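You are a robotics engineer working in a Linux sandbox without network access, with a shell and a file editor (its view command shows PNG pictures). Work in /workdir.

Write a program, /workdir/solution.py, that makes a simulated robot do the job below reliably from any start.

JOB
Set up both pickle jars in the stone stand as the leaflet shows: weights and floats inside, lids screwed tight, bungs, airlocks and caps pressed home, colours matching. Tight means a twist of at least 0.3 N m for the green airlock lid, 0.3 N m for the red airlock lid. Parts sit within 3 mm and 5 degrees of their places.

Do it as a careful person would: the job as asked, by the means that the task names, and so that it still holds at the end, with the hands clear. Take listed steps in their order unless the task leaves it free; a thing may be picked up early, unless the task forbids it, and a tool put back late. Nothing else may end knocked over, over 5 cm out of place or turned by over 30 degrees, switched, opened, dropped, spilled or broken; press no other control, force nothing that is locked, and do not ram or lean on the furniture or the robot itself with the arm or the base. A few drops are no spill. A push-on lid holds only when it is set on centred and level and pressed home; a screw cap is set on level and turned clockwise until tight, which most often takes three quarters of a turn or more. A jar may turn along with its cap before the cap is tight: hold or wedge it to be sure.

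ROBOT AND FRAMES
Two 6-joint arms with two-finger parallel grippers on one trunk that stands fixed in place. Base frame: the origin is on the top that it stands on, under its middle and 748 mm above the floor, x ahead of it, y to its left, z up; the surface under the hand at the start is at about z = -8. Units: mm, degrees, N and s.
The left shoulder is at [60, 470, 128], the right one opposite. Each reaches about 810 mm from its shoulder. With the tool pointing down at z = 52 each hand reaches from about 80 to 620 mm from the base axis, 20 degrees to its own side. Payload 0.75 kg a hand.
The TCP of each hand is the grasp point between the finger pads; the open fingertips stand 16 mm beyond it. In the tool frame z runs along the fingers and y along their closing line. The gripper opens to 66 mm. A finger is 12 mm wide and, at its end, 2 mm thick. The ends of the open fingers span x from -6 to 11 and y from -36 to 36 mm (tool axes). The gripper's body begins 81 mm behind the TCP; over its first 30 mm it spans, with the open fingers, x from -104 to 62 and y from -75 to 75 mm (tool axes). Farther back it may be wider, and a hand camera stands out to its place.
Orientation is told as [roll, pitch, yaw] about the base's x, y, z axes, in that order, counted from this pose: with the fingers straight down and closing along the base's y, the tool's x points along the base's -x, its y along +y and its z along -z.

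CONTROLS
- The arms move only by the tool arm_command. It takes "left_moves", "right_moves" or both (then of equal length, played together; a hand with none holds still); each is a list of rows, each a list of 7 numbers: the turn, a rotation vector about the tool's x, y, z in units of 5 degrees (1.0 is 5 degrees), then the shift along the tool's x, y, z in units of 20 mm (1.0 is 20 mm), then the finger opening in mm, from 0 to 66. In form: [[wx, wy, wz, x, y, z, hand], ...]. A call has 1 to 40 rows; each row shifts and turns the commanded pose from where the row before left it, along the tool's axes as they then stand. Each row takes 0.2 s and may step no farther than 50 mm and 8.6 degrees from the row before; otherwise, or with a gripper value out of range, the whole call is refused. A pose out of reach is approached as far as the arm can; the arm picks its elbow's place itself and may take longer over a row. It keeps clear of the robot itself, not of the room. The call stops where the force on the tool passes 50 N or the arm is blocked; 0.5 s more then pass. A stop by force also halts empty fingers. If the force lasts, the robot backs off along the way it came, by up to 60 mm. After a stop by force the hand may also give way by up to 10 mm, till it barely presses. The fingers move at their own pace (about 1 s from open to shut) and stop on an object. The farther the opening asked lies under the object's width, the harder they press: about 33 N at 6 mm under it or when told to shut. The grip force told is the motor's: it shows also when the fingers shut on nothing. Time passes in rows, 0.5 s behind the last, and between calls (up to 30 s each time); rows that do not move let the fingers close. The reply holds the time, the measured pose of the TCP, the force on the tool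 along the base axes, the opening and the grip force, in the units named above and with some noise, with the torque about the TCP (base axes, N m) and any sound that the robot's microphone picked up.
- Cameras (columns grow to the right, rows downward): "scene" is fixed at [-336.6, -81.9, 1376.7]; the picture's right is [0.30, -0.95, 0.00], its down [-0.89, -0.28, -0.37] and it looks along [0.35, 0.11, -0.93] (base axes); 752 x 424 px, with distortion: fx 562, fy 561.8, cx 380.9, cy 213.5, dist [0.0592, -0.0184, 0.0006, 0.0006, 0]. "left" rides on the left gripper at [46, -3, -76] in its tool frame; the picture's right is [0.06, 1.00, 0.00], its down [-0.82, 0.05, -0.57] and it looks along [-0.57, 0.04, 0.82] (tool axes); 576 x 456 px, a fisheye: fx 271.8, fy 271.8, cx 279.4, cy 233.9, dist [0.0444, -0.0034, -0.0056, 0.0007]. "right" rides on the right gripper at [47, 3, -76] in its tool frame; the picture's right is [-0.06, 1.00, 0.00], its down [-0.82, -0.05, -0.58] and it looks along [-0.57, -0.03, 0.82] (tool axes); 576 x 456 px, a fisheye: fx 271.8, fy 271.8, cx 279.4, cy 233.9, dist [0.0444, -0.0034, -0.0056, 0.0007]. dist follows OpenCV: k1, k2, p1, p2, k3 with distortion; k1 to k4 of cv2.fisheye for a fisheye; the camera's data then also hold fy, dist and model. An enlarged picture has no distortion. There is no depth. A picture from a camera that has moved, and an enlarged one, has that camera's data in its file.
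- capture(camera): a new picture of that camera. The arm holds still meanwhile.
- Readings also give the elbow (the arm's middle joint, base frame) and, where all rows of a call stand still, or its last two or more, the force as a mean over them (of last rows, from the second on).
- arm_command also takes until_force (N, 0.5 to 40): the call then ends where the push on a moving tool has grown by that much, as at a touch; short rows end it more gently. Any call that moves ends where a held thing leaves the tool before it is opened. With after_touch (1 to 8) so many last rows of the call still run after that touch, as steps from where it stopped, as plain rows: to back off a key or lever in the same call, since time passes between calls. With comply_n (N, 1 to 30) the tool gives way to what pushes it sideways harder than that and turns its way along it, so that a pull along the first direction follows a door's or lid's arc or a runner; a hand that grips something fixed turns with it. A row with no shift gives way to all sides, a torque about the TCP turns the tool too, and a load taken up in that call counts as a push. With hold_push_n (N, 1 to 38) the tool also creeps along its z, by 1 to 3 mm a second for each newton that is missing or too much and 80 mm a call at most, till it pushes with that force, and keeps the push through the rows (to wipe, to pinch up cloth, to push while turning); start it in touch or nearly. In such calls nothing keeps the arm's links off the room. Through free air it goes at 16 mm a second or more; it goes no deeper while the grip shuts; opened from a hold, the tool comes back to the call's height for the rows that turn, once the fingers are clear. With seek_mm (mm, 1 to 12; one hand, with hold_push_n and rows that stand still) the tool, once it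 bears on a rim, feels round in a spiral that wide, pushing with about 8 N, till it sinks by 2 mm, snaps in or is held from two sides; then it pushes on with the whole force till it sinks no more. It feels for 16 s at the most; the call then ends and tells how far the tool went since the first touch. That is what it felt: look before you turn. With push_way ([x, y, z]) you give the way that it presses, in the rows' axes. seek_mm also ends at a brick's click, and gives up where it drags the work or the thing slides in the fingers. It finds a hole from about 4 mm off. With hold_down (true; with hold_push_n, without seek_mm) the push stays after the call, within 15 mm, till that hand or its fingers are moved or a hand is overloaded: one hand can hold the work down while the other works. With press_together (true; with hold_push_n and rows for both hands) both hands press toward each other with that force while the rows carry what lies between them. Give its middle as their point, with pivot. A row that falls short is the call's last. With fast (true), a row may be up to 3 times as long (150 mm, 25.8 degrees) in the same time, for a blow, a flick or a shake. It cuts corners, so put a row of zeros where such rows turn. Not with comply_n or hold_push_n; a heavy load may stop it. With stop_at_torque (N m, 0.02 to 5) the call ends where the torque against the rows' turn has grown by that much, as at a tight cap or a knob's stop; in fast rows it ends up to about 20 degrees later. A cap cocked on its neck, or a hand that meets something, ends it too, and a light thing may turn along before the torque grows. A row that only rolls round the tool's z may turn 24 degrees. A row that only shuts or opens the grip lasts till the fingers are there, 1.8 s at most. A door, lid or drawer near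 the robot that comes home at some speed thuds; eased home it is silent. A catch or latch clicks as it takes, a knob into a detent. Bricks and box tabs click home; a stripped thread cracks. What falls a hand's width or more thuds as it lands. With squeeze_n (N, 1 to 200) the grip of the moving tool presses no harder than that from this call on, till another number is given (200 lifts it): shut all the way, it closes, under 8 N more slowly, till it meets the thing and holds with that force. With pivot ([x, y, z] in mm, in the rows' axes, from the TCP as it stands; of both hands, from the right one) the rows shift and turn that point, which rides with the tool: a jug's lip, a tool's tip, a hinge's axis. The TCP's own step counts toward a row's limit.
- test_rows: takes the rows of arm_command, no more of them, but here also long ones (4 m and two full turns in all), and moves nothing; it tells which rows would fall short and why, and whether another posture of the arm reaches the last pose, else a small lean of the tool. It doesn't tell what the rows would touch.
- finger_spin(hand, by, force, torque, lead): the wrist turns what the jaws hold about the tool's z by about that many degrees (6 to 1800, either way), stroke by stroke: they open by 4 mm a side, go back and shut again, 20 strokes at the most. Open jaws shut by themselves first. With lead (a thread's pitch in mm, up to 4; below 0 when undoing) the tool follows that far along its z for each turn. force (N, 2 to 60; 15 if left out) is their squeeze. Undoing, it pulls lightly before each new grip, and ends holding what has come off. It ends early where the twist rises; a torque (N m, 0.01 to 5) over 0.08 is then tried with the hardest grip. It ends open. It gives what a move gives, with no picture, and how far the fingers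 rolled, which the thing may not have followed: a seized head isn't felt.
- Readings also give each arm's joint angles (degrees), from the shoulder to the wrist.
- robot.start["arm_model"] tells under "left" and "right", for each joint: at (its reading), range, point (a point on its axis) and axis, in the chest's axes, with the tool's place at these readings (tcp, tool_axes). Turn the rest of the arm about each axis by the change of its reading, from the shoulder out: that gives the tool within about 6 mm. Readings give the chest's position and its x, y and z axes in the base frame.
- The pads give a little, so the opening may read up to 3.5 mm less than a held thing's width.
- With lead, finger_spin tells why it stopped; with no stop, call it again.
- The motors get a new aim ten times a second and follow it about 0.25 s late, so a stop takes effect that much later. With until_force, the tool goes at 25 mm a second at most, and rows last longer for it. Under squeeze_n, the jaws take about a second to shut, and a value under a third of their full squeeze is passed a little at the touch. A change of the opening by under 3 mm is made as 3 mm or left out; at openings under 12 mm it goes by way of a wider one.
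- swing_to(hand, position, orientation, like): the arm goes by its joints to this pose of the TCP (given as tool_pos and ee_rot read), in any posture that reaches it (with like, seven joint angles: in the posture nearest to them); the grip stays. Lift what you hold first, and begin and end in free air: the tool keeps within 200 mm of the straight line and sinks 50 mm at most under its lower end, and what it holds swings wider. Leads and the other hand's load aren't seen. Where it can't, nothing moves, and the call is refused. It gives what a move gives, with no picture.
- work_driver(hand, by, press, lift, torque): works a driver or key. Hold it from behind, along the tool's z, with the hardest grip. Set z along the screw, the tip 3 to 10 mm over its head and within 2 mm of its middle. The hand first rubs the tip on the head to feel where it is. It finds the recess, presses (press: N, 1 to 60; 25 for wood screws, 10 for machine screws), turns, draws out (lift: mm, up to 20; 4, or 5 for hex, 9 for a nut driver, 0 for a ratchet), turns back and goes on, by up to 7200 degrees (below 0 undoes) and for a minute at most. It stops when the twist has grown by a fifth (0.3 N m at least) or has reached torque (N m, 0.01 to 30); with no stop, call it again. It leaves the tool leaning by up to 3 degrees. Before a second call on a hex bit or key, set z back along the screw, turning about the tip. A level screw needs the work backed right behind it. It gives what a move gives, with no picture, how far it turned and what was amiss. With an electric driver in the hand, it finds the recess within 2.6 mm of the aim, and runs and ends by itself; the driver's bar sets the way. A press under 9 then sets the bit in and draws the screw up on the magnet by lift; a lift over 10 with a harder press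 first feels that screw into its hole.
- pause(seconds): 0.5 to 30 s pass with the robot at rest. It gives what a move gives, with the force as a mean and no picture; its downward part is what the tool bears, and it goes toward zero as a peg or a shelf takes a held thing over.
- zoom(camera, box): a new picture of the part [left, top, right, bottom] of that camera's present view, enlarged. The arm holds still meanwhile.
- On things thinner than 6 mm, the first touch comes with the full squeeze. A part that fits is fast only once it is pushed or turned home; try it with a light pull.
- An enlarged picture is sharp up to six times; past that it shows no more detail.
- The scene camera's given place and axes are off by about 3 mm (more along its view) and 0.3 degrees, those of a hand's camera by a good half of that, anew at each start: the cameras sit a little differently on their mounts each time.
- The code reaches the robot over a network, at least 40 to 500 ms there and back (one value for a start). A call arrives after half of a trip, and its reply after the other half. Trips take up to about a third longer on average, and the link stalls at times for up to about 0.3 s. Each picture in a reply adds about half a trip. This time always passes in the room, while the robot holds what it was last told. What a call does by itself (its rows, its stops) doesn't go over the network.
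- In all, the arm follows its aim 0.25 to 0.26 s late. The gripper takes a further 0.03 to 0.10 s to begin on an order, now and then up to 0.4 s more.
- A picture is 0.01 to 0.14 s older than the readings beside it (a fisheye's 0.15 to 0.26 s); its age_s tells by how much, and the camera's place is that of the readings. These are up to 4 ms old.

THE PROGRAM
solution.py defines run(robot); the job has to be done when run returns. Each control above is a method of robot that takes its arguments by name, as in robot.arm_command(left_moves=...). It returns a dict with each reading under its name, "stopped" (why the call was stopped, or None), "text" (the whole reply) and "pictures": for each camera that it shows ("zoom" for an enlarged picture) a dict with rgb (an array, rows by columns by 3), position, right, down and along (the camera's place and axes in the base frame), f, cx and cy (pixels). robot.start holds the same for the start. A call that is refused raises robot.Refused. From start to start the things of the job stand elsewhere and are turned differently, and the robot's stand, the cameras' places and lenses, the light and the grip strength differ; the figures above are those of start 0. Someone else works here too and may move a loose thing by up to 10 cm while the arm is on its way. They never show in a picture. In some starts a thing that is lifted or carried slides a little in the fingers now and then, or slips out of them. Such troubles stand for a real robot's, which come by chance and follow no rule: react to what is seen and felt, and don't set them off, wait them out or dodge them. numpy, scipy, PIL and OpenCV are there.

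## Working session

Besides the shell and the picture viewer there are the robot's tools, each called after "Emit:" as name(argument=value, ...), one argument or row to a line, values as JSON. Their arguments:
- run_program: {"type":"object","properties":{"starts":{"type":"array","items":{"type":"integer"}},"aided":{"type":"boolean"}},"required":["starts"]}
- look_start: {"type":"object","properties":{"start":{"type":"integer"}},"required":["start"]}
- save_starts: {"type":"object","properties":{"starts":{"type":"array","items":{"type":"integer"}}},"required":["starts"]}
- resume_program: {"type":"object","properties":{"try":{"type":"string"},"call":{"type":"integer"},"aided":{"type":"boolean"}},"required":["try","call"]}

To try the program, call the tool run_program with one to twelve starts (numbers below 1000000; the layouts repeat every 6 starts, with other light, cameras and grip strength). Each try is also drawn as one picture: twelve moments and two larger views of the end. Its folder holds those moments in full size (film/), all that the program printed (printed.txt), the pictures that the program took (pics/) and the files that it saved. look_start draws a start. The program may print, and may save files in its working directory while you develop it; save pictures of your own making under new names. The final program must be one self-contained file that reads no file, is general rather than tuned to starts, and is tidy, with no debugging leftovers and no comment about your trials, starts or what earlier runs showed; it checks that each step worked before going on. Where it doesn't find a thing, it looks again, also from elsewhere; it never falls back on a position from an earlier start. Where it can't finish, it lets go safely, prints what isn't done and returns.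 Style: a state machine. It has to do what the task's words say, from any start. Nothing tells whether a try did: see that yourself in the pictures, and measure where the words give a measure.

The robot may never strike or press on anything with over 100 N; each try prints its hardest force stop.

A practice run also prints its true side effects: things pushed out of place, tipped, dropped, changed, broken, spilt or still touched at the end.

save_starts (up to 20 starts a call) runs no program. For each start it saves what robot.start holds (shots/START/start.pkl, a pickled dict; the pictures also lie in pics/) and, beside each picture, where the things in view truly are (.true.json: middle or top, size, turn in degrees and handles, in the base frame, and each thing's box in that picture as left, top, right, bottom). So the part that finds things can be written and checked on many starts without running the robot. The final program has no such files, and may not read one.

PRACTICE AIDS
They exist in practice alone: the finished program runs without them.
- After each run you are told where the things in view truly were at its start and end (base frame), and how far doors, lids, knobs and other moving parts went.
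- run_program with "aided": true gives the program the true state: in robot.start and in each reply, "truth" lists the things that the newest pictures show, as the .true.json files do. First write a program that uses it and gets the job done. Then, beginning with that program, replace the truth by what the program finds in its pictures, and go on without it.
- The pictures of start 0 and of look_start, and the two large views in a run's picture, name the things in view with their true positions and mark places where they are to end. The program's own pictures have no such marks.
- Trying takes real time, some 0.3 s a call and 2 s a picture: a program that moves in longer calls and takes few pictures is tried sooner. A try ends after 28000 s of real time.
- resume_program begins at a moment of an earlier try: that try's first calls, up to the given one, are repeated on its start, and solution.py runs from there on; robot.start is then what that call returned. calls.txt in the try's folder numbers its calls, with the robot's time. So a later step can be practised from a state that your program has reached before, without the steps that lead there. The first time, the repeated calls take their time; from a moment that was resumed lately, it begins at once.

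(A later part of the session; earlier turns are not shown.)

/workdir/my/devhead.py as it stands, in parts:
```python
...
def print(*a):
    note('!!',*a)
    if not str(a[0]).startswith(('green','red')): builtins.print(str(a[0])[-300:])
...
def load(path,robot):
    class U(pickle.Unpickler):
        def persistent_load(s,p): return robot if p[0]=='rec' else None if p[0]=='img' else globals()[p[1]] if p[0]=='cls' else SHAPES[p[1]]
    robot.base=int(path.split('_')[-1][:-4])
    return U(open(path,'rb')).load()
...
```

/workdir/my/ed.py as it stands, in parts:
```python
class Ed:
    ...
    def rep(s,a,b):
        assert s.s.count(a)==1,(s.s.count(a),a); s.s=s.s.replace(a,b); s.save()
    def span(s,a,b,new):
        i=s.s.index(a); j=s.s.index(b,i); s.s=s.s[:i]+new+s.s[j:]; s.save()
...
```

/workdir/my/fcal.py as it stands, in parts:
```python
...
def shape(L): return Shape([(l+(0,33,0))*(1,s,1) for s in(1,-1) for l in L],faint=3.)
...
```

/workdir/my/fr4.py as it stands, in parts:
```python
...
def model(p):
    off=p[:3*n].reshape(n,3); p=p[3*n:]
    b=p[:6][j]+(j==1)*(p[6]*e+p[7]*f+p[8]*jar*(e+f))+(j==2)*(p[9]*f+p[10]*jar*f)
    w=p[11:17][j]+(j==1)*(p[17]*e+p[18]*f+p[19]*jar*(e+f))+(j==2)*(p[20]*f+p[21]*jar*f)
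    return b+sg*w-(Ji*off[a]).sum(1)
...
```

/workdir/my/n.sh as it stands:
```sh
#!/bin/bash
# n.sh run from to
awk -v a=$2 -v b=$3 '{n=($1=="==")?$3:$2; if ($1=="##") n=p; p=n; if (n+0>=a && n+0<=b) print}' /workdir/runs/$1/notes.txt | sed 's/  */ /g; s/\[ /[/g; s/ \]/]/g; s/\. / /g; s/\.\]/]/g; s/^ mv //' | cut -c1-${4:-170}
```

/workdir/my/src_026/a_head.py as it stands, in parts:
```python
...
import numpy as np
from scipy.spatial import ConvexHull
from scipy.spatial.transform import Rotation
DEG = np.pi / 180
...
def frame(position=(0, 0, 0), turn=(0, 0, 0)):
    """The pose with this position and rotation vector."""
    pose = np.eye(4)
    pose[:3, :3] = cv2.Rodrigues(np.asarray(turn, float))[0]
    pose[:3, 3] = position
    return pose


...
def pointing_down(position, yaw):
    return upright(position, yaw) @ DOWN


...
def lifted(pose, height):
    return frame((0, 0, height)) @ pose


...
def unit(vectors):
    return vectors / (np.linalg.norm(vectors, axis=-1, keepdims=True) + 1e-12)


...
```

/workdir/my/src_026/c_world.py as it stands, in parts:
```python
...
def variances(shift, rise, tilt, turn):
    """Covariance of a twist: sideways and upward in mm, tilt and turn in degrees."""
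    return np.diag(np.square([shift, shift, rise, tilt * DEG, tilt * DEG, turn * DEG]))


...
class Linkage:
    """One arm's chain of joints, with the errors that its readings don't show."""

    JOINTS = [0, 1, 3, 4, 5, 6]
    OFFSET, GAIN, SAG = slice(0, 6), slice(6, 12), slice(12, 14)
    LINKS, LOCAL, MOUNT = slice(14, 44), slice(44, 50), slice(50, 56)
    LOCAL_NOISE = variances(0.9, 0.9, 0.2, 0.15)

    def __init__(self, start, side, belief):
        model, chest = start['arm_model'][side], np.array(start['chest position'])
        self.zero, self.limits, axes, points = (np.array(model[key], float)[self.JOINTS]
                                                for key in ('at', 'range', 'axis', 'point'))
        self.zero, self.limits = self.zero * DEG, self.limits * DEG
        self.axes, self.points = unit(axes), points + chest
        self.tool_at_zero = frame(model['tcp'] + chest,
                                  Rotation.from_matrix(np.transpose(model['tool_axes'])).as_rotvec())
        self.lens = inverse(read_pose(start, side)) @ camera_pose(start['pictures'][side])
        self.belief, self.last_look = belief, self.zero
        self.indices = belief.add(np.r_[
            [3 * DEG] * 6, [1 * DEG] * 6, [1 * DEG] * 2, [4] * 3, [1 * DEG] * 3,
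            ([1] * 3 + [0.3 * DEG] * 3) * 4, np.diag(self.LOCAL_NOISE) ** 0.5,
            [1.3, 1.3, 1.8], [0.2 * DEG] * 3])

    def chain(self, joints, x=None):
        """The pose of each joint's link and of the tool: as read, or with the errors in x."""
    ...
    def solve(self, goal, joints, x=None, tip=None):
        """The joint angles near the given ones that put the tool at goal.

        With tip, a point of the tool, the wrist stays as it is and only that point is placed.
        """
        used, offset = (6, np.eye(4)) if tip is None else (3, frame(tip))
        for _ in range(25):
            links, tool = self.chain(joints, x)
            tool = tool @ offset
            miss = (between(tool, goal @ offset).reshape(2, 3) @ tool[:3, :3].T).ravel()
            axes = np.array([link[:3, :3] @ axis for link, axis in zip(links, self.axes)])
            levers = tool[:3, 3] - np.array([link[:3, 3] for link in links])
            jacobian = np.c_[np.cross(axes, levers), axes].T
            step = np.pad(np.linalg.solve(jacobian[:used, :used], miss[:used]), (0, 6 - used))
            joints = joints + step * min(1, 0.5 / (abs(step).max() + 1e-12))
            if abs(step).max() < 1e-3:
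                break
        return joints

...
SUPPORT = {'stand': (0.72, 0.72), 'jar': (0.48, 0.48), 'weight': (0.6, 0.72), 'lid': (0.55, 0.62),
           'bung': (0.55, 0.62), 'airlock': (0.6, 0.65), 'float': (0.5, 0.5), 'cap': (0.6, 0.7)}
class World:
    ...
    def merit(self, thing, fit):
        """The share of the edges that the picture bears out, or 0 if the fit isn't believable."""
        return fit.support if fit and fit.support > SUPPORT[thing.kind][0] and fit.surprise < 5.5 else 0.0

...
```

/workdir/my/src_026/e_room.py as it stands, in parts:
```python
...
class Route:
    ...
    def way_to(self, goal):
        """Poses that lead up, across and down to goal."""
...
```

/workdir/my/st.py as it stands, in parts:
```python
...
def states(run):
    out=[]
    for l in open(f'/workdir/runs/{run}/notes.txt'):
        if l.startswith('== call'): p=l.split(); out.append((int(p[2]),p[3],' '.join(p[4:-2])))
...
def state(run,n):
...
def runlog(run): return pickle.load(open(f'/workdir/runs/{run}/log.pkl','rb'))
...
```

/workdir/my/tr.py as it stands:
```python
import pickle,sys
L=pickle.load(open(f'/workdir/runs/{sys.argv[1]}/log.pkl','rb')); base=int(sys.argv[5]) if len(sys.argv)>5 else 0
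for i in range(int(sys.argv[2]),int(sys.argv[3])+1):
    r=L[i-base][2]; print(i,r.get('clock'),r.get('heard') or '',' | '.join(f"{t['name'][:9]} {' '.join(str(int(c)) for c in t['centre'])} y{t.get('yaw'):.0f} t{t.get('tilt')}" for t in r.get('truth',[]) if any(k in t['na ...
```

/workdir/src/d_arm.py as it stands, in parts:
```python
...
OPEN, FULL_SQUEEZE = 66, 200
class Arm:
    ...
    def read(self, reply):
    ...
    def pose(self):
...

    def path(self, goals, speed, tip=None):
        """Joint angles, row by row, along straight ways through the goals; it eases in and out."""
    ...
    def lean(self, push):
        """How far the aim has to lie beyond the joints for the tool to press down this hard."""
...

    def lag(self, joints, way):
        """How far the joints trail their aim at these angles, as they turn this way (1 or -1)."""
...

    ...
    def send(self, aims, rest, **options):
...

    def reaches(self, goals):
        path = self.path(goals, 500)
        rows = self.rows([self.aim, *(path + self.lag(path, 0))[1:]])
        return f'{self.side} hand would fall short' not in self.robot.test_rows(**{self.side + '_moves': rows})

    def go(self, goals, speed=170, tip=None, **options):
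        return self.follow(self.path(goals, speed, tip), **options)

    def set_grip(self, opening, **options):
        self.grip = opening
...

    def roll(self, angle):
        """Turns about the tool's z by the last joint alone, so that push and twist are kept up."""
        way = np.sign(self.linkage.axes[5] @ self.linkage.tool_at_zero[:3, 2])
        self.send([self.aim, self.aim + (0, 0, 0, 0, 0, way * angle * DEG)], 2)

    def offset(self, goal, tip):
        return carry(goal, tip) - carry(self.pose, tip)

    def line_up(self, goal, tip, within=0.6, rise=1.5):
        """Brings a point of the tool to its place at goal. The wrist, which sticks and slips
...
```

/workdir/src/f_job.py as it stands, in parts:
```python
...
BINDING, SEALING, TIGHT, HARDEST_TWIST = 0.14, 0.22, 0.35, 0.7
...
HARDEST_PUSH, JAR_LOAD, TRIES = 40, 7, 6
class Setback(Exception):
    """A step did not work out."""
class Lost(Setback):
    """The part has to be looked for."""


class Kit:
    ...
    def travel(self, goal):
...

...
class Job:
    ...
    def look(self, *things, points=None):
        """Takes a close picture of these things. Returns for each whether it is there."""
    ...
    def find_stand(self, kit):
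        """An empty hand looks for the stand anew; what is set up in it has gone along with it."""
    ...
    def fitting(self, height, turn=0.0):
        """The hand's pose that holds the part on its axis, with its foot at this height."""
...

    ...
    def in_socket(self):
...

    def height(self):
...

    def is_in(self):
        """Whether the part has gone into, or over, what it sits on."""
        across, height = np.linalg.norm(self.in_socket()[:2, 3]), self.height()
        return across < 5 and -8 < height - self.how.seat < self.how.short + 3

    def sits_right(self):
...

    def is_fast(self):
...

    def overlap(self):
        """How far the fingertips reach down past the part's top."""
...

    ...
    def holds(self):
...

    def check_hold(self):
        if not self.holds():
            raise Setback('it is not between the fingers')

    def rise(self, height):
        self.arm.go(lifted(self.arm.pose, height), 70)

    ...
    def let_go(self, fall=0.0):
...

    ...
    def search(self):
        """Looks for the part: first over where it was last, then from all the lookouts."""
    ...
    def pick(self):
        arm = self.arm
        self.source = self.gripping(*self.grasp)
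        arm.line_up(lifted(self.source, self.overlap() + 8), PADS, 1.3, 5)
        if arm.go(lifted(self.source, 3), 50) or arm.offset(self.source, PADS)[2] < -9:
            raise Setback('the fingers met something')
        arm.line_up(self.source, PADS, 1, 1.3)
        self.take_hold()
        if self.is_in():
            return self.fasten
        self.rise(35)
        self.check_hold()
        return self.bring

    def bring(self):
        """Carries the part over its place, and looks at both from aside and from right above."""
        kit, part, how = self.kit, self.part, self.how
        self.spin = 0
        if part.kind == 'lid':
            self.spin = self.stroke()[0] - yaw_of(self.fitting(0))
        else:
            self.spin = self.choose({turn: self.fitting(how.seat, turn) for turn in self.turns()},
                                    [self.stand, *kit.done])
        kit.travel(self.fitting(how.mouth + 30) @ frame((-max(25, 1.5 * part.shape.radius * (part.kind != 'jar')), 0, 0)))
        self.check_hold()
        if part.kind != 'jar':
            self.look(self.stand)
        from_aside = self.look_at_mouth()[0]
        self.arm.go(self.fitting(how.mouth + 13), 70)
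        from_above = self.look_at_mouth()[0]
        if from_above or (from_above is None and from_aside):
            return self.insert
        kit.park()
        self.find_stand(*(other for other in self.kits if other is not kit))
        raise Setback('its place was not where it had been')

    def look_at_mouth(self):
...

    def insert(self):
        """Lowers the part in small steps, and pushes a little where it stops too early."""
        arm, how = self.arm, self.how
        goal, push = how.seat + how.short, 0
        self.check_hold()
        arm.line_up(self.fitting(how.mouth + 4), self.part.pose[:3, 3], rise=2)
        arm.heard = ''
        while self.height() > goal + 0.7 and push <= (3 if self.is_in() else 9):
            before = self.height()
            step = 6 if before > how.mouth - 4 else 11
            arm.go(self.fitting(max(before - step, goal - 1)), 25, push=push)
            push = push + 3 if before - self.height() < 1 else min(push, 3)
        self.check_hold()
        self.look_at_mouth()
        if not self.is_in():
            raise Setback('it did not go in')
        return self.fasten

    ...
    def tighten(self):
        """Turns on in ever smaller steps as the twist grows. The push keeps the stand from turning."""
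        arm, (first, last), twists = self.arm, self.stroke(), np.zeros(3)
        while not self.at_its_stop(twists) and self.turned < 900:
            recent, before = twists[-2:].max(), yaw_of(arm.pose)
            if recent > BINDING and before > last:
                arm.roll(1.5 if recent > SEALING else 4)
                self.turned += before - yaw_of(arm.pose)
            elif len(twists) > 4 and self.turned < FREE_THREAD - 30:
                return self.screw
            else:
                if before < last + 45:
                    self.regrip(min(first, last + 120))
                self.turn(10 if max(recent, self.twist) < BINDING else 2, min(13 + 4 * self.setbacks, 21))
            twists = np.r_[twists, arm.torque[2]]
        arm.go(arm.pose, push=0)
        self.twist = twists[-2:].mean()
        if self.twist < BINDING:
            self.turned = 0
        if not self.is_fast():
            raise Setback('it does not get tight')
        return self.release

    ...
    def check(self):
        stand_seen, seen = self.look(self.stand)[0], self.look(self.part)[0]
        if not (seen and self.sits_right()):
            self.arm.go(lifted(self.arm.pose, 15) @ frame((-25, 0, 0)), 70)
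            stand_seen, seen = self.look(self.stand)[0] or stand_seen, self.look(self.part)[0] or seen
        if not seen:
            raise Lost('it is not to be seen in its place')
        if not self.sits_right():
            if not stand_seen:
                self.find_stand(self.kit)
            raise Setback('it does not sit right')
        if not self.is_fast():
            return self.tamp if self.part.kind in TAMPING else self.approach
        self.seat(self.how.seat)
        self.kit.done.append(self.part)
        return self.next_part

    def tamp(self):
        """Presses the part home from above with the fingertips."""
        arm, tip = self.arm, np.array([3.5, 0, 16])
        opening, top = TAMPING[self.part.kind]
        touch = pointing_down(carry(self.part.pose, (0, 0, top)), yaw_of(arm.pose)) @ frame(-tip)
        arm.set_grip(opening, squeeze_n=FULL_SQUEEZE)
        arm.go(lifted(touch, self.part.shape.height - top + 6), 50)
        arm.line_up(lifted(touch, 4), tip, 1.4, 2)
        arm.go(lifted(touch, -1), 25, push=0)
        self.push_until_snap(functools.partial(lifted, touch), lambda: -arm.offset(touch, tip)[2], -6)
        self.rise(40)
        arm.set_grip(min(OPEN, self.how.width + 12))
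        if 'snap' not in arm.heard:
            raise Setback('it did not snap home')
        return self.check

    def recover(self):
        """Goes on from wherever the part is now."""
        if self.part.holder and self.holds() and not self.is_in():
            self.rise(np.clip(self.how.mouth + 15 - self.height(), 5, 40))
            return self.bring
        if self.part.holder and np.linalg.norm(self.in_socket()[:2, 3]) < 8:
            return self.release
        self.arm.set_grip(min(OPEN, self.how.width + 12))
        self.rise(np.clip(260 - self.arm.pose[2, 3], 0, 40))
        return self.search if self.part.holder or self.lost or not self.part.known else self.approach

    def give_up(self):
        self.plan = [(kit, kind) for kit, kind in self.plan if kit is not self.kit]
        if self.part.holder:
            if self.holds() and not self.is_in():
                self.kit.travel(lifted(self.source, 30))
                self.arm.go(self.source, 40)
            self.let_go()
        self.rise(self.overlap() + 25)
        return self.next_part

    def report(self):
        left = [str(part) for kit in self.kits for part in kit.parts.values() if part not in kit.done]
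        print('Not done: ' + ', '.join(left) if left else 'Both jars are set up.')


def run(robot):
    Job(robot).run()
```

View /workdir/my/m.png

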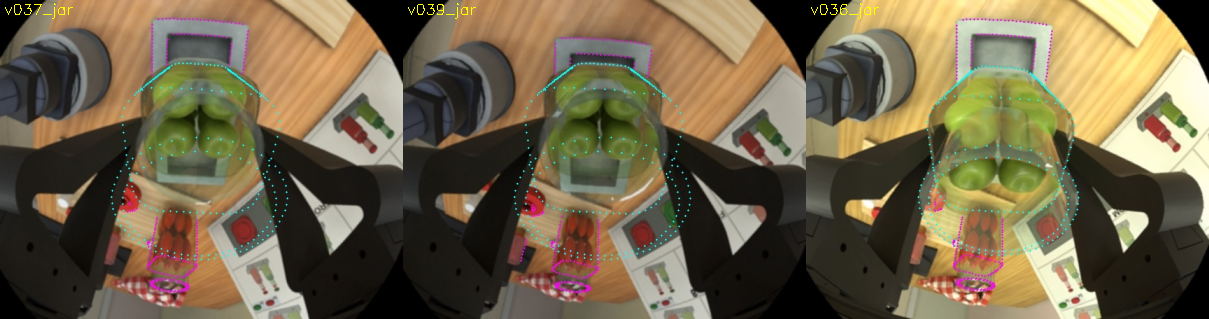

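```bash
cd /workdir && python3 - <<'E'
import glob,re,collections,numpy as np
np.set_printoptions(precision=2,suppress=True,linewidth=200)
D=collections.defaultdict(list)
for run in glob.glob('runs/02[356]_*'):
    k=0
    for l in open(run+'/notes.txt'):
        p=l.split()
        if l.startswith('=='): st=p[3]; k=0
        if p[:1]==['look'] and st in('bring','insert'):
            m=re.findall(r'(\w+):([TFN])(?: (\S+)/(\S+))?',l)
            if len(m)==2:
                k+=1; D[m[1][0],st+str(k)].append((m[1][1],float(m[1][2] or 0),float(m[1][3] or 0),run[-2:]+':'+p[1]))
for key in sorted(D):
    v=D[key]; s=np.array([x[1] for x in v])
    print(key,dict(collections.Counter(x[0] for x in v)),'sup',np.percentile(s,[0,10,50]),'share',np.percentile([x[2] for x in v],[0,50]),[(x[3],x[1]) for x in v if x[0]=='F' and x[3][:2]!='38'][:5])
E
cat my/st.py; ls runs/026_start38/pics | head -20
```

```text
('airlock', 'bring1') {'T': 46} sup [0.81 0.84 0.9 ] share [0.89 0.95] []
('airlock', 'bring2') {'T': 46} sup [0.74 0.81 0.84] share [0.89 0.95] []
('airlock', 'insert1') {'T': 46} sup [0.25 0.73 0.84] share [0.89 0.95] []
('bung', 'bring1') {'T': 28, 'F': 18} sup [0.32 0.39 0.52] share [0.55 0.62] [('41:287', 0.45), ('41:320', 0.52), ('31:358', 0.52), ('46:275', 0.43), ('46:314', 0.52)]
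('bung', 'bring2') {'T': 46} sup [0.34 0.59 0.9 ] share [0.64 0.67] []
('bung', 'insert1') {'T': 45} sup [0.79 0.84 0.92] share [0.58 0.69] []
('cap', 'bring1') {'T': 44} sup [0.68 0.76 0.8 ] share [0.87 0.93] []
('cap', 'bring2') {'T': 44} sup [0.79 0.83 0.87] share [0.88 0.95] []
('cap', 'insert1') {'T': 44} sup [0.34 0.79 0.85] share [0.88 0.94] []
('float', 'bring1') {'T': 44} sup [0.8  0.83 0.89] share [0.74 0.78] []
('float', 'bring2') {'T': 44} sup [0.86 0.87 0.91] share [0.71 0.76] []
('float', 'insert1') {'T': 44} sup [0.84 0.86 0.9 ] share [0.5 0.6] []
('jar', 'bring1') {'T': 46, 'F': 5} sup [0.21 0.46 0.53] share [0.95 1.  ] [('46:64', 0.47), ('40:34', 0.46)]
('jar', 'bring2') {'T': 48, 'F': 3} sup [0.2  0.5  0.54] share [0.94 1.  ] []
('jar', 'insert1') {'T': 42, 'F': 7} sup [0.14 0.44 0.51] share [0.89 0.9 ] [('26:77', 0.48), ('41:82', 0.44), ('30:79', 0.44), ('30:77', 0.42), ('35:78', 0.48)]
('lid', 'bring1') {'T': 48} sup [0.7  0.72 0.75] share [0.95 0.96] []
('lid', 'bring2') {'T': 48} sup [0.69 0.72 0.74] share [0.96 0.98] []
('lid', 'insert1') {'T': 47} sup [0.17 0.69 0.72] share [0.96 0.98] []
('weight', 'bring1') {'T': 47} sup [0.77 0.79 0.84] share [0.61 0.63] []
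('weight', 'bring2') {'T': 47} sup [0.77 0.85 0.88] share [0.64 0.65] []
('weight', 'insert1') {'T': 47} sup [0.68 0.78 0.82] share [0.62 0.63] []
# load states of full runs offline
import sys,glob,re,os
exec(''.join(open(f).read() for f in sorted(glob.glob('/workdir/src/[a-z]_*.py')))+open('/workdir/my/devhead.py').read())
class Dummy: base=0
def states(run):
    out=[]
    for l in open(f'/workdir/runs/{run}/notes.txt'):
        if l.startswith('== call'): p=l.split(); out.append((int(p[2]),p[3],' '.join(p[4:-2])))
    return out
def state(run,n):
    job=load(f'/workdir/runs/{run}/state_{n}.pkl',Dummy())[0]
    for t in job.world.things: t.__dict__.setdefault('base',None)
    return job
@functools.lru_cache(20)
def runlog(run): return pickle.load(open(f'/workdir/runs/{run}/log.pkl','rb'))
def view(run,n,job):
    L=runlog(run); name,kw,r=L[n]; (c,p),=r['pictures'].items(); arm=[a for a in job.world.arms if a.side==kw['camera']][0]
    last=next(L[k][2] for k in range(n,-1,-1) if 'left_tool_pos' in L[k][2]); arm.read(dict(last,stopped=None))
    p=dict(p,rgb=cv2.imread(picfile(run,n))[:,:,::-1].copy())
    return View(p,arm,arm.linkage.solve(camera_pose(p)@inverse(arm.linkage.lens),arm.joints))
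def shots(run,a,b): return [n for n in range(a+1,b+1) if runlog(run)[n][0] in('zoom','capture')]
@functools.lru_cache(50)
def picfiles(run):
    F=sorted((f for f in glob.glob(f'/workdir/runs/{run}/pics/*.png') if '/000_' not in f),key=lambda f:int(f.split('/')[-1].split('_')[0]))
    return dict(zip(shots(run,0,len(runlog(run))-1),F))
def picfile(run,n): return picfiles(run)[n]
000_left.json
000_left.png
000_right.json
000_right.png
000_scene.json
000_scene.png
007_zoom.json
007_zoom.png
009_zoom.json
009_zoom.png
012_zoom.json
012_zoom.png
014_zoom.json
014_zoom.png
017_zoom.json
017_zoom.png
022_zoom.json
022_zoom.png
025_zoom.json
025_zoom.png
```

```bash
cd /workdir && sed -n '372,388p' runs/026_start38/notes.txt | sed 's/  */ /g' | cut -c1-150; echo; sed -n '76,85p' runs/026_start38/notes.txt | sed 's/  */ /g' | cut -c1-150; echo;  my/n.sh 026_start47 232 246 150; python3 my/tr.py 026_start47 100 300 "weight" 2>&1 | head -5
```

```text
 mv 325 r 0 [231. 28.4 208. ] yaw 91 F [-1. -1. 0.] T -0.02 op 45.5 [ 235. 25. 176. -101. 0.] 
 mv 326 r 5 [228.7 28.7 249. ] yaw 91 F [ -4. -12. -5.] T -0.04 op 45.5 [ 235. 25. 176. -101. 0.] 
== call 326 check red airlock t 599.4
 look 327 stand:T 0.78/0.44 s2.3
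 look 328 airlock:T 0.87/1.00 s0.6
== call 328 next_part red airlock t 599.4
## placed red airlock [0.3 0.1 0.7] tilt 0.5 setbacks 1
 mv 329 r 15 [ 148.1 -325.7 260.4] yaw 80 F [1. 6. 4.] T 0.01 op 45.5 [ 235. 25. 176. -101. 0.] 
== call 329 approach red float t 605.4
!! red float: row 1 steps farther than a row can; nothing moved
## SETBACK 330
== call 330 recover red float t 605.4
 mv 331 r 0 [ 147.6 -325.6 260.1] yaw 80 F [3. 5. 4.] T -0.04 op 33.6 [ 18. -219. 20. -95. 0.] 
 mv 332 r 1 [ 147.7 -325.5 260.1] yaw 80 F [2. 6. 4.] T -0.02 op 33.6 [ 18. -219. 20. -95. 0.] 
== call 332 approach red float t 608.5
!! red float: row 1 steps farther than a row can; nothing moved
## SETBACK 333

 mv 78 l 2 sock [ 0.3 -0.4 47.5] tilt 0.6 yaw -69 F [-0. 13. 35.] T -0.13 op 57.7 [157. 31. 85. -68. 21.] 
 mv 79 l 2 sock [ 0.2 -0.4 47.5] tilt 0.6 yaw -69 F [-2. 10. 44.] T -0.10 op 57.7 [157. 31. 84. -68. 21.] 
 mv 80 l 2 sock [ 0.2 -0.3 47.3] tilt 0.6 yaw -69 F [-2. 13. 34.] T -0.11 op 57.7 [157. 31. 84. -68. 22.] 
 mv 81 l 2 sock [-0.3 0.3 46.7] tilt 0.5 yaw -69 F [-2. 13. 46.] T -0.14 op 57.7 [156. 31. 84. -68. 22.] 
 look 82 stand:T 0.22/0.19 s1.6 jar:F 0.28/0.94 s4.9 c1.0
!! green jar: it did not go in
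## SETBACK 82
== call 82 recover green jar t 157.5
!! green jar: row 1 steps farther than a row can; nothing moved
## SETBACK 82

232 r 2 sock [0.8 -0.2 135.8] tilt 0.5 yaw 100 F [0 -2 -4] T 0.01 op 56.3 [121 -52 153 70 1] 
233 r 2 sock [-1.3 1.6 137.8] tilt 0.7 yaw 100 F [-0 1 -2] T 0.04 op 56.3 [119 -50 155 70 1] 
234 r 2 sock [-0.4 -0.6 134.8] tilt 0.5 yaw 100 F [1 8 -0] T 0.00 op 56.3 [120 -52 152 70 1] 
235 r 2 sock [-0.2 -0.8 134.6] tilt 0.4 yaw 100 F [-2 -9 -3] T 0.01 op 56.3 [120 -52 151 70 1] 
236 r 2 sock [-0 -0.3 134.7] tilt 0.4 yaw 100 F [-2 -9 -3] T 0.00 op 56.3 [120 -52 151 70 1] 
237 r 2 sock [-0.3 0.8 130.9] tilt 0.3 yaw 99 F [-1 1 12] T -0.05 op 56.3 [120 -51 148 70 0] 
238 r 2 sock [-0.3 0.8 130.1] tilt 0.4 yaw 100 F [-3 -2 12] T -0.09 op 56.3 [120 -50 147 71 1] 
239 r 2 sock [0.2 1.5 126.5] tilt 0.6 yaw 100 F [-1 1 10] T -0.05 op 56.3 [120 -50 144 71 7] 
240 r 2 sock [0.4 1.5 126.5] tilt 0.6 yaw 100 F [-1 -3 9] T 0.01 op 56.3 [120 -50 144 71 7] 
 look 241 jar:T 0.81/0.38 s3.0 lid:T 0.17/0.98 s0.7
== call 241 fasten red lid t 442.8
== call 241 screw red lid t 442.8
242 r 34 sock [0.3 0.4 122.6] tilt 0.2 yaw -80 F [-1 -8 1] T 0.10 op 56.3 [121 -51 140 -108 1] 
243 r 1 sock [0.3 0.4 122.6] tilt 0.2 yaw -80 F [-1 -4 1] T 0.04 op 56.3 [121 -51 140 -108 1] 
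244 r 0 [121.4 -48.8 147.5] yaw -80 F [-1 -2 2] T -0.01 op 66.1 [120 -53 140 -107 0] 
245 r 33 [121.6 -45.1 148.4] yaw 100 F [1 11 2] T -0.04 op 66.1 [120 -53 140 -107 0] 
246 r 2 [121.2 -47.2 148] yaw 100 F [1 10 2] T -0.01 op 66.1 [120 -53 140 -107 0] 
100 None  pickle we 140 27 180 y-126 t1 | pickle we 197 -300 17 y-100 t0
101 None  pickle we 140 27 180 y-126 t1 | pickle we 197 -300 17 y-100 t0
102 180.9  pickle we 140 48 159 y-126 t0 | pickle we 197 -300 17 y-100 t0
103 None  pickle we 140 48 159 y-126 t0 | pickle we 197 -300 17 y-100 t0
104 183.0  pickle we 140 48 153 y-126 t0 | pickle we 197 -300 17 y-100 t0
```

```bash
cd /workdir && cat > my/ins.py <<'E'
import sys,glob,re,collections,numpy as np
np.set_printoptions(precision=1,suppress=True,linewidth=200)
D=collections.defaultdict(list)
for run in sys.argv[1:]:
    seq=None
    for l in open(run+'/notes.txt'):
        p=l.split()
        if l.startswith('=='):
            if seq:
                M={'jar':34,'weight':132,'lid':132,'bung':22,'airlock':19,'float':73,'cap':73}[kind]
                k=next((i for i,s in enumerate(seq) if s[2]<M+0.7),None)
                if k: D[kind].append((np.hypot(*seq[k-1][:2]),np.hypot(*seq[k][:2]),k,seq[k-1][2]-M,*(seq[k]-seq[k-1])[:2]*(1,sg)))
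            seq=[] if p[3]=='insert' else None; kind=p[5]; sg=1 if p[4]=='green' else -1
        elif seq is not None and (m:=re.search(r'sock \[(.*?)\]',l)): seq.append(np.array(m[1].split(),float))
for k,v in D.items():
    v=np.array(v); print(k,len(v),'before',np.percentile(v[:,0],[50,90,100]),'at mouth',np.percentile(v[:,1],[50,90,100]),'moves',np.percentile(v[:,2],[50,90,100]),'jump mean',v[:,4:].mean(0),'sd',v[:,4:].std(0).round(2))
E
python3 my/ins.py $(ls -d runs/02[356]_* | grep -v start38); python3 - <<'E'
import pickle
L=pickle.load(open('/workdir/runs/026_start47/log.pkl','rb')); last=None
for n,(_,_,r) in enumerate(L):
    T={('w' if 'weight' in t['name'] else 'j'):t['centre'] for t in r.get('truth') or [] if t['name'] in('pickle weight','red pepper jar') and -70<t['centre'][1]<0}
    if len(T)==2 and T!=last and T['w'][2]<125: print(n,T); last=T
E
```

```text
jar 46 before [0.4 1.1 1.4] at mouth [0.7 1.3 1.9] moves [3. 7. 7.] jump mean [0.1 0. ] sd [0.6 0.7]
weight 46 before [0.4 0.6 1.9] at mouth [0.6 1.6 2.5] moves [2.5 7.  7. ] jump mean [0.2 0. ] sd [0.8 0.8]
lid 46 before [0.4 0.5 2.1] at mouth [0.6 1.  1.6] moves [2.  6.5 7. ] jump mean [ 0.1 -0.1] sd [0.5 0.6]
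bung 44 before [0.4 0.8 1. ] at mouth [0.6 1.1 1.5] moves [2. 6. 7.] jump mean [0.  0.1] sd [0.6 0.6]
airlock 44 before [0.4 0.8 1.4] at mouth [0.6 1.2 1.3] moves [3.  6.7 7. ] jump mean [ 0.2 -0.1] sd [0.7 0.6]
float 44 before [0.5 0.9 2. ] at mouth [0.6 1.5 2. ] moves [2.5 6.  8. ] jump mean [-0.2 -0.2] sd [0.9 0.7]
cap 44 before [0.5 1.2 1.8] at mouth [0.8 1.4 2.3] moves [2. 7. 8.] jump mean [-0.1 -0.1] sd [0.5 0.9]
142 {'j': [121.0, -53.0, 72.0], 'w': [120.0, -52.0, 123.0]}
143 {'j': [121.0, -53.0, 72.0], 'w': [120.0, -52.0, 121.0]}
145 {'j': [120.0, -52.0, 72.0], 'w': [120.0, -51.0, 121.0]}
239 {'j': [120.0, -51.0, 72.0], 'w': [120.0, -50.0, 121.0]}
242 {'j': [120.0, -52.0, 72.0], 'w': [120.0, -51.0, 121.0]}
244 {'j': [120.0, -53.0, 72.0], 'w': [120.0, -52.0, 121.0]}
247 {'j': [120.0, -52.0, 72.0], 'w': [120.0, -51.0, 121.0]}
250 {'j': [120.0, -53.0, 72.0], 'w': [120.0, -51.0, 121.0]}
252 {'j': [120.0, -52.0, 72.0], 'w': [120.0, -51.0, 121.0]}
258 {'j': [120.0, -52.0, 72.0], 'w': [119.0, -51.0, 121.0]}
259 {'j': [120.0, -52.0, 72.0], 'w': [120.0, -50.0, 121.0]}
275 {'j': [120.0, -52.0, 72.0], 'w': [120.0, -51.0, 121.0]}
344 {'j': [120.0, -53.0, 72.0], 'w': [120.0, -51.0, 121.0]}
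348 {'j': [120.0, -52.0, 72.0], 'w': [120.0, -51.0, 121.0]}
411 {'j': [120.0, -52.0, 72.0], 'w': [120.0, -49.0, 121.0]}
419 {'j': [120.0, -52.0, 72.0], 'w': [120.0, -50.0, 121.0]}
420 {'j': [120.0, -53.0, 72.0], 'w': [120.0, -50.0, 121.0]}
551 {'j': [120.0, -53.0, 72.0], 'w': [120.0, -51.0, 121.0]}
552 {'j': [120.0, -53.0, 72.0], 'w': [119.0, -51.0, 121.0]}
555 {'j': [120.0, -53.0, 72.0], 'w': [119.0, -50.0, 121.0]}
```

```bash
cd /workdir && my/n.sh 026_start47 406 421 130 | grep -v look; my/n.sh 026_start47 549 556 130| grep -v look; my/n.sh 026_start47 228 231 130| grep -v look
```

```text
406 r 2 sock [0.3 -1.6 20.5] tilt 0.2 yaw 90 F [2 11 4] T -0.02 op 31.9 [120 -53 195 -101 0] 
407 r 2 sock [-1.1 -0.5 23.6] tilt 0.4 yaw 90 F [1 -1 -5] T -0.01 op 31.9 [119 -52 199 -101 0] 
408 r 2 sock [-1 -0.5 23.7] tilt 0.4 yaw 90 F [-0 -7 -3] T -0.02 op 31.9 [119 -52 199 -101 0] 
409 r 2 sock [0 -0.1 23.9] tilt 0.5 yaw 90 F [-2 -10 -4] T -0.05 op 31.9 [120 -52 199 -101 1] 
410 r 2 sock [0.4 1.1 19.6] tilt 0.4 yaw 89 F [-1 -1 4] T 0.04 op 31.9 [120 -50 194 -101 0] 
411 r 2 sock [0.2 0.4 13.7] tilt 0.1 yaw 89 F [0 1 4] T 0.04 op 31.9 [120 -51 189 -102 0] 
412 r 4 sock [0.6 0.9 3.5] tilt 0.1 yaw 89 F [0 6 15] T -0.03 op 31.9 [120 -51 178 -101 0] 
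413 r 1 sock [0 0.3 3.4] tilt 0.2 yaw 89 F [0 11 5] T -0.07 op 31.9 [120 -51 179 -101 0] 
== call 414 fasten red airlock t 733.7
== call 414 press red airlock t 733.7
415 r 0 sock [-0.3 -0.1 3.4] tilt 0.2 yaw 89 F [0 8 4] T -0.01 op 31.5 [120 -51 179 -101 0] 
416 r 1 sock [-0.1 -0.6 3.3] tilt 0.1 yaw 89 F [-1 -2 10] T 0.01 op 31.5 [120 -52 178 -101 0] 
417 r 1 sock [0.2 -1 3.4] tilt 0.1 yaw 89 F [-0 0 13] T 0.01 op 31.5 [120 -52 178 -101 0] 
418 r 1 sock [0.2 -1.2 3.2] tilt 0.0 yaw 89 F [1 7 26] T 0.02 op 31.5 [120 -52 178 -101 0] 
419 r 1 sock [0.2 -1.4 3] tilt 0.1 yaw 89 F [2 9 30] T -0.05 op 31.5 [120 -52 178 -101 0] 
420 r 1 sock [-0.3 -2 2.1] tilt 0.1 yaw 89 F [2 11 34] T 0.03 op 31.5 [120 -53 177 -101 0] snap 
421 r 1 sock [-0.5 -2.1 2.3] tilt 0.2 yaw 89 F [-0 -7 3] T 0.00 op 31.5 [120 -53 177 -101 0] 
== call 421 release red airlock t 742.8
== call 549 fasten red cap t 934.5
== call 549 press red cap t 934.5
550 r 0 sock [0.6 -0.3 65.4] tilt 0.3 yaw 88 F [2 6 3] T 0.04 op 37.6 [120 -53 212 -101 1] 
551 r 1 sock [0.1 -1.2 65.3] tilt 0.1 yaw 88 F [1 -4 10] T 0.07 op 37.6 [120 -54 212 -101 0] 
552 r 1 sock [-0.2 -1.3 65.3] tilt 0.1 yaw 88 F [1 3 18] T -0.02 op 37.6 [119 -54 212 -101 0] 
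553 r 1 sock [-0.3 -1.3 65] tilt 0.1 yaw 88 F [2 6 25] T 0.03 op 37.6 [119 -54 212 -101 0] 
554 r 1 sock [0 -1 64.3] tilt 0.1 yaw 88 F [2 4 27] T 0.07 op 37.6 [119 -53 211 -101 0] snap 
555 r 1 sock [0.3 0 64.4] tilt 0.2 yaw 88 F [-1 -9 -1] T -0.01 op 37.6 [120 -53 211 -101 0] 
== call 555 release red cap t 943.1
556 r 0 [120.1 -48.1 223.9] yaw 88 F [-1 -10 -5] T 0.02 op 50.6 [119 -53 211 -101 0] 
228 r 5 sock [-0.1 -0.7 143.2] tilt 0.0 yaw 100 F [2 10 2] T -0.03 op 56.3 [120 -52 160 71 0] 
== call 229 insert red lid t 425.5
230 r 2 sock [-0.3 -1.8 132.9] tilt 0.3 yaw 100 F [-0 -3 0] T 0.04 op 56.3 [120 -53 150 70 0] 
231 r 2 sock [0.4 -0.4 134.5] tilt 0.2 yaw 100 F [-0 -1 -5] T -0.02 op 56.3 [121 -52 152 70 1] 
```

```bash
cd /workdir && python3 - <<'E'
import sys; sys.path.insert(0,'/workdir/my')
exec(open('/workdir/my/st.py').read())
run='026_start38'; L=runlog(run)
known=('clock','left_','right_','chest','truth')
for n in range(60,332):
    r=L[n][2]
    if isinstance(r,dict) and L[n][0] in('arm_command','swing_to'):
        t=[l for l in r['text'].split('\n') if not l.startswith(known)]
        if t and n>230: print(n,L[n][0],' '.join(t)[:200])
for n,st,p in states(run):
    if n>230 and st in('bring','insert','recover','check','approach','release'):
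        j=state(run,n); a=j.arm; print(n,st,p,'aim-joints',((a.aim-a.joints)/DEG),'sag',a.more_sag/DEG,a.adrift)
    if n>330: break
E
```

```text
232
234
236
238
239
240
241
243
246
248
249
250
251
252
253
254
255
256
257
258
259
260
261
263
264
265
266
267
268
269
272
274
276
278
279
280
281
283
286
288
289
290
291
292
293
294
295
296
297
298
299
301
304
307
309
310
311
312
313
314
315
316
317
318
319
320
321
323
324
325
326
329
331
232
241
247
267
269
272
281
287
300
301
308
324
326
329
330
332
```

```bash
cd /workdir && echo "print=builtins.print" >> my/st.py && rm -f notes.txt && python3 - <<'E'
import sys; sys.path.insert(0,'/workdir/my')
exec(open('/workdir/my/st.py').read())
run='026_start38'; L=runlog(run)
known=('clock','left_','right_','chest','truth')
last=None
for n in range(280,332):
    r=L[n][2]
    if isinstance(r,dict) and L[n][0] in('arm_command','swing_to'):
        t=' '.join(l for l in r['text'].split('\n') if not l.startswith(known)); k=re.sub(r'[\d.]+','',t)
        if k!=last: print(n,L[n][0],t[:230])
        last=k
for n,st,p in states(run):
    if 280<n<331:
        j=state(run,n); a=j.arm; print(n,st,p,'aim-joints',((a.aim-a.joints)/DEG).round(1),'sag',(a.more_sag/DEG).round(1),a.adrift)
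E
```

```text
280 arm_command right joints allow a turn about the tool's z of: [190.0, -160.0]
286 arm_command right hand out of reach, approached as far as the arm can: row 3 (row 3: the arm is stretched; short by 3.0 mm and 0.0 degrees) right joints allow a turn about the tool's z of: [190.0, -150.0]
288 arm_command right joints allow a turn about the tool's z of: [190.0, -150.0]
303 swing_to 
304 arm_command right joints allow a turn about the tool's z of: [190.0, -150.0]
320 arm_command right joints allow a turn about the tool's z of: [190.0, -150.0] heard: snap
321 arm_command right joints allow a turn about the tool's z of: [190.0, -150.0]
281 bring red airlock aim-joints [ 1.1 -1.7 -0.5 -0.1  0.3  1.4] sag [ 0.5 -0.3  0.5 -0.1 -0.4  0.3] False
287 insert red airlock aim-joints [ 0.2 -0.5  0.   0.  -0.1  0.2] sag [ 0.4 -0.4  0.6 -0.1 -0.6  0.3] True
300 recover red airlock aim-joints [ 0.6  2.4 -0.5  0.2 -0.1  0. ] sag [ 0.3  1.6 -1.5 -0.3  1.1 -0.1] True
301 bring red airlock aim-joints [  0.6  19.2 -41.9  -0.6  20.8  -1.6] sag [ 0.3  1.8 -1.7 -0.3  1.3 -0.3] True
308 insert red airlock aim-joints [-0.1 -0.3 -0.5  0.3 -0.6  0.4] sag [ 0.2  1.  -0.8 -0.1  0.4 -0.1] False
322 fasten red airlock aim-joints [ 0.   1.3  0.6  0.1 -0.3  0.4] sag [ 0.1  0.5 -0.2 -0.1  0.3 -0.1] False
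322 press red airlock aim-joints [ 0.   1.3  0.6  0.1 -0.3  0.4] sag [ 0.1  0.5 -0.2 -0.1  0.3 -0.1] False
324 release red airlock aim-joints [ 0.1 -1.1 -0.3  0.1 -0.  -0.3] sag [ 0.1  0.5 -0.2 -0.1  0.3 -0.1] False
326 check red airlock aim-joints [ 0.1 -1.1  0.9  0.2 -0.8  0.2] sag [ 0.1  0.3 -0.  -0.1  0.2 -0.1] False
328 next_part red airlock aim-joints [ 0.1 -1.1  0.9  0.2 -0.8  0.2] sag [ 0.1  0.3 -0.  -0.1  0.2 -0.1] False
329 approach red float aim-joints [   0.2  103.6 -211.9 -185.1   58.2 -183.2] sag [ 0.2  0.5 -0.2 -0.3  0.3 -0.3] False
330 recover red float aim-joints [   0.2  103.6 -211.9 -185.1   58.2 -183.2] sag [ 0.2  0.5 -0.2 -0.3  0.3 -0.3] False
```

```bash
cd /workdir && python3 - <<'E'
import sys; sys.path.insert(0,'/workdir/my')
exec(open('/workdir/my/st.py').read())
run='026_start38'; L=runlog(run)
print([L[n][2]['right_joint angles'][3] for n in (286,288,289,290,291)])
j=state(run,328); k=j.arm.linkage
for e in (-30,-20,-10,0,10,20,30,40):
    q=j.arm.joints.copy(); q[2]=e*DEG; links,tool=k.chain(q); print(e,[np.linalg.norm((links[i]-links[1])[:3,3]).round(1) for i in (3,4,5)],end='; ')
print(k.limits[2]/DEG)
for r in glob.glob('/workdir/runs/026_*'):
    L=runlog(r.split('/')[-1]); print(r[-2:],[min(x[2][s+'_joint angles'][3] for x in L if isinstance(x[2],dict) and s+'_joint angles' in x[2]) for s in('left','right')],end=' ')
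E
```

```text
[16.5, 25.8, 21.4, 24.0, 24.9]
-30 [np.float64(474.8), np.float64(567.0), np.float64(574.7)]; -20 [np.float64(487.9), np.float64(583.4), np.float64(581.7)]; -10 [np.float64(497.5), np.float64(595.4), np.float64(584.3)]; 0 [np.float64(503.5), np.float64(602.9), np.float64(582.4)]; 10 [np.float64(505.8), np.float64(605.8), np.float64(576.1)]; 20 [np.float64(504.4), np.float64(604.0), np.float64(565.5)]; 30 [np.float64(499.3), np.float64(597.7), np.float64(550.5)]; 40 [np.float64(490.7), np.float64(586.8), np.float64(531.4)]; [  2. 178.]
45 [15.6, 41.8] 41 [44.6, 43.8] 46 [30.9, 53.1] 40 [32.7, 52.7] 42 [47.7, 37.5] 39 [21.4, 43.1] 48 [51.9, 33.2] 47 [44.6, 32.5] 44 [49.4, 26.4] 37 [36.3, 44.0] 38 [62.5, 14.3] 43 [37.6, 45.3] 
```

```bash
cd /workdir && python3 - <<'E'
import re,glob,pickle
for run in sorted(glob.glob('runs/026_*'))+['runs/023_start30']:
    seq=None; out=[]
    for l in open(run+'/notes.txt'):
        if l.startswith('=='):
            if seq: s=seq[:-1][-16::5]+seq[-2:-1]; out.append('F '+' '.join(x[1] for x in s)+' z '+s[0][0]+'>'+s[-1][0])
            seq=[] if ' tighten ' in l else None
        elif seq is not None and (m:=re.search(r'sock \[(.*?)\].*F \[(.*?)\]',l)): seq.append((m[1].split()[2],m[2].split()[2][:-1]))
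    print(run[-2:],' | '.join(out))
L=pickle.load(open('runs/026_start45/log.pkl','rb'))
print([t for t in L[300][2]['truth'] if 'size' not in t or 'green airlock lid' in t['name']][:4])
E
```

```text
37 F 11 15 17 19 z 119.5>118.8 | F 18 20 17 17 z 119.4>118.8
38 F 20 21 14 18 18 z 119.7>119.2
39 F 16 13 14 13 z 119.4>118.4 | F 22 16 13 15 15 z 119.1>118.4
40 F 19 12 16 13 z 119.4>118.9 | F 21 13 14 15 15 z 118.9>118.3
41 F 13 16 13 17 z 119.>118.7 | F 11 16 15 12 12 z 119.7>119.1
42 F 4 15 13 13 13 z 119.1>117.2 | F 16 16 14 10 10 z 119.3>116.8
43 F 13 14 15 15 15 z 119.4>118.9 | F 15 15 18 19 z 119.6>118.4
44 F 17 15 13 16 z 119.5>119. | F 24 25 18 19 z 119.7>118.9
45 F 15 14 14 17 17 z 119.>118.7 | F 22 19 15 23 23 z 118.9>118.1
46 F 14 16 16 16 16 z 119.>117.1 | F 18 14 20 15 15 z 118.2>117.3
47 F 19 13 13 15 15 z 119.4>118.9 | F 8 19 19 20 20 z 119.7>118.8
48 F 20 13 14 14 14 z 118.8>118.5 | F 18 15 18 19 19 z 119.2>118.9
30 F 12 13 12 12 z 119.2>119. | F 15 11 11 13 13 z 117.7>116.3
[{'name': 'green airlock lid', 'centre': [238.0, 35.0, 136.0], 'size': [58.0, 58.0, 22.0], 'yaw': -41.0, 'tilt': 0, 'foot_top_z': [125.0, 147.0]}]
```

```bash
cd /workdir && python3 - <<'E'
import glob,re,collections
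D=collections.defaultdict(list)
for run in glob.glob('runs/02[356]_*'):
    for l in open(run+'/notes.txt'):
        p=l.split()
        if l.startswith('=='): st=p[3]; kind=p[5]
        if p[:1]==['look'] and st in('check','bring') and p[2].startswith('stand') and run[-2:]!='38': D[st,kind].append((p[2][-1],run[-2:]+':'+p[1]+' '+' '.join(p[3:4])))
for k,v in sorted(D.items()): print(k,len(v),[x[1] for x in v if x[0]!='T'][:9])
E
```

```text
('bring', 'airlock') 44 []
('bring', 'bung') 45 ['30:379 0.13/0.24']
('bring', 'cap') 44 []
('bring', 'float') 44 []
('bring', 'jar') 92 []
('bring', 'lid') 47 ['45:217 0.23/0.28', '31:227 ', '46:148 ', '42:219 ', '30:220 ', '37:219 ', '29:214 ', '43:214 ', '35:225 ']
('bring', 'weight') 46 []
('check', 'airlock') 45 []
('check', 'bung') 44 []
('check', 'cap') 46 []
('check', 'float') 44 []
('check', 'jar') 46 []
('check', 'lid') 48 ['45:202 0.23/0.31', '33:198 0.26/0.33', '33:201 0.24/0.31', '30:269 0.13/0.30']
('check', 'weight') 46 []
```

```bash
cd /workdir && python3 - <<'E'
import sys; sys.path.insert(0,'my')
from ed import Ed
e=Ed('a_head.py')
e.rep("from scipy.spatial import ConvexHull","from scipy.optimize import lsq_linear\nfrom scipy.spatial import ConvexHull")
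e=Ed('c_world.py')
e.rep("    LOCAL_NOISE = variances(0.9, 0.9, 0.2, 0.15)\n","    LOCAL_NOISE = variances(0.9, 0.9, 0.2, 0.15)\n    ELBOW, STRETCHED = 2, 13 * DEG\n")
e.span("        self.zero, self.limits, axes, points","        self.tool_at_zero",'''        zero, axes, points = (np.array(model[key])[self.JOINTS] for key in ('at', 'axis', 'point'))
        self.zero, self.axes, self.points = zero * DEG, unit(axes), points + chest
''')
e.rep("that put the tool at goal.\n","that put the tool at goal, or nearest to it.\n")
e.span("            jacobian = np.c_[np.cross(axes, levers), axes].T","            joints = joints + step",'''            jacobian = (np.c_[np.cross(axes, levers), axes] * weights).T[:used, :used]
            least = np.where(np.arange(used) == self.ELBOW, self.STRETCHED - joints[:used], -np.inf)
            step = lsq_linear(jacobian, (miss * weights)[:used], (least, np.inf), 'bvls').x
            step = np.pad(step, (0, 6 - used))
''')
e.rep("        for _ in range(25):\n            links, tool","        weights = np.repeat([1, 1000], 3)\n        for _ in range(25):\n            links, tool")
e.rep('''        return fit.support if fit and fit.support > SUPPORT[thing.kind][0] and fit.surprise < 5.5 else 0.0''','''        least = SUPPORT[thing.kind][0] * (0.8 if thing.holder and thing.kind == 'jar' else 1)
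        return fit.support if fit and fit.support > least and fit.surprise < 5.5 else 0.0''')
e=Ed('d_arm.py')
e.span("    def reaches(self, goals):","    def go(",'''    def reaches(self, goals):
        path = self.path(goals, 500)
        if path[1:, Linkage.ELBOW].min() < Linkage.STRETCHED + DEG:
            return False
        rows = self.rows([self.aim, *(path + self.lag(path, 0))[1:]])
        verdict = self.robot.test_rows(**{self.side + '_moves': rows})
        return f'{self.side} hand would fall short' not in verdict

''')
e.span("    def roll(self, angle):","    def offset(",'''    def roll(self, angle, more_push):
        """Turns about the tool's z by the last joint alone, so that push and twist are kept up."""
        way = np.sign(self.linkage.axes[5] @ self.linkage.tool_at_zero[:3, 2])
        step = self.lean(more_push) + (0, 0, 0, 0, 0, way * angle * DEG)
        self.send([self.aim, self.aim + step], 2)

''')
e=Ed('f_job.py')
e.rep('''                arm.roll(1.5 if recent > SEALING else 4)
''','''                pads_hold = arm.force[2] < 23 and self.height() > self.how.seat - 1.3
                arm.roll(1.5 if recent > SEALING else 4, 2 * pads_hold)
''')
e.rep('''    """The part has to be looked for."""''','''    """The part is not where it was thought to be."""''')
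e.span("    def check_hold(self):","    def rise(",'''    def check_hold(self, seen=None):
        """seen is what a picture tells of the part in the hand; a bung is squeezed out of shape."""
        if not self.holds():
            raise Setback('it is not between the fingers')
        if seen is False and self.part.kind != 'bung':
            raise Lost('it has slid far in the fingers')

''')
e.rep('''        self.rise(35)
        self.check_hold()
''','''        self.rise(35)
        self.check_hold(*self.look(self.part))
''')
e.span("        kit.travel(self.fitting(how.mouth + 30)","            return self.insert",'''        aside = 25 if part.kind == 'jar' else max(25, 1.5 * part.shape.radius)
        kit.travel(self.fitting(how.mouth + 30) @ frame((-aside, 0, 0)))
        self.check_hold()
        if part.kind != 'jar':
            self.look(self.stand)
        from_aside, held = self.look_at_mouth()
        self.check_hold(held)
        self.arm.go(self.fitting(how.mouth + 13), 70)
        from_above, held = self.look_at_mouth()
        self.check_hold(held)
        if from_above or (from_above is None and from_aside):
''')
e.span("        arm, how = self.arm, self.how\n        goal, push","            push = push + 3",'''        arm, how, foot = self.arm, self.how, self.part.pose[:3, 3]
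        goal, push = how.seat + how.short, 0
        arm.line_up(self.fitting(how.mouth + 4), foot, rise=2)
        arm.heard = ''
        while self.height() > goal + 0.7 and push <= (3 if self.is_in() else 9):
            before = self.height()
            step = 6 if before > how.mouth - 4 else 11
            arm.go(self.fitting(max(before - step, goal - 1)), 25,
                   tip=foot if before > how.mouth else None, push=push)
''')
e.span("        if not seen:\n            raise Lost('it is not to be seen in its place')","        if not self.is_fast():\n            return self.tamp",'''        if not stand_seen:
            self.find_stand(self.kit)
        if not seen:
            raise Lost('it is not to be seen in its place')
        if not self.sits_right():
            raise Setback('it does not sit right')
''')
e.rep("        if not (seen and self.sits_right()):","        if not (stand_seen and seen and self.sits_right()):")
e.rep("        arm.go(lifted(touch, self.part.shape.height - top + 6), 50)","        self.kit.travel(lifted(touch, self.part.shape.height - top + 20))\n        arm.go(lifted(touch, self.part.shape.height - top + 6), 50)")
e.span("    def recover(self):","    def report(",'''    def recover(self):
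        """Goes on from wherever the part is now."""
        if self.part.holder and self.holds() and not self.is_in():
            if self.is_over_place():
                self.rise(np.clip(self.how.mouth + 15 + 20 * self.lost - self.height(), 5, 40))
            return self.put_back if self.lost else self.bring
        if self.part.holder and self.is_over_place():
            return self.release
        self.arm.set_grip(min(OPEN, self.how.width + 12))
        self.rise(np.clip(260 - self.arm.pose[2, 3], 0, 40))
        return self.search if self.part.holder or self.lost or not self.part.known else self.approach

    def put_back(self):
        """Sets the part down where it was taken. If it hangs low, the board pushes it back up."""
        self.kit.travel(lifted(self.source, 35))
        self.arm.go(self.source, 25)
        self.let_go()
        self.rise(self.overlap() + 25)
        return self.approach if self.setbacks < TRIES else self.next_part

    def give_up(self):
        """Leaves out the rest of this kit, and empties the hand."""
        self.plan = [(kit, kind) for kit, kind in self.plan if kit is not self.kit]
        if self.part.holder and self.holds() and not self.is_in():
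            return self.put_back
        if self.part.holder:
            self.let_go()
        self.rise(self.overlap() + 25)
        return self.next_part

''')
e.rep('''    def is_in(self):''','''    def is_over_place(self):
        return np.linalg.norm(self.in_socket()[:2, 3]) < 8

    def is_in(self):''')
E
grep -n "limits" src/*.py; python3 - <<'E'
import sys,time; sys.path.insert(0,'/workdir/my')
exec(open('/workdir/my/st.py').read())
j=state('026_start38',328); a=j.arm; t=time.time()
p=a.path(j.kit.route.way_to(pointing_down((170,-330,260),90)),170); print((p[:,2]/DEG).round(),time.time()-t)
E
```

```text
[ 23.  13.  13.  33.  48.  60.  70.  78.  85.  92.  97. 102. 106. 109. 112. 114.] 0.03174710273742676
```

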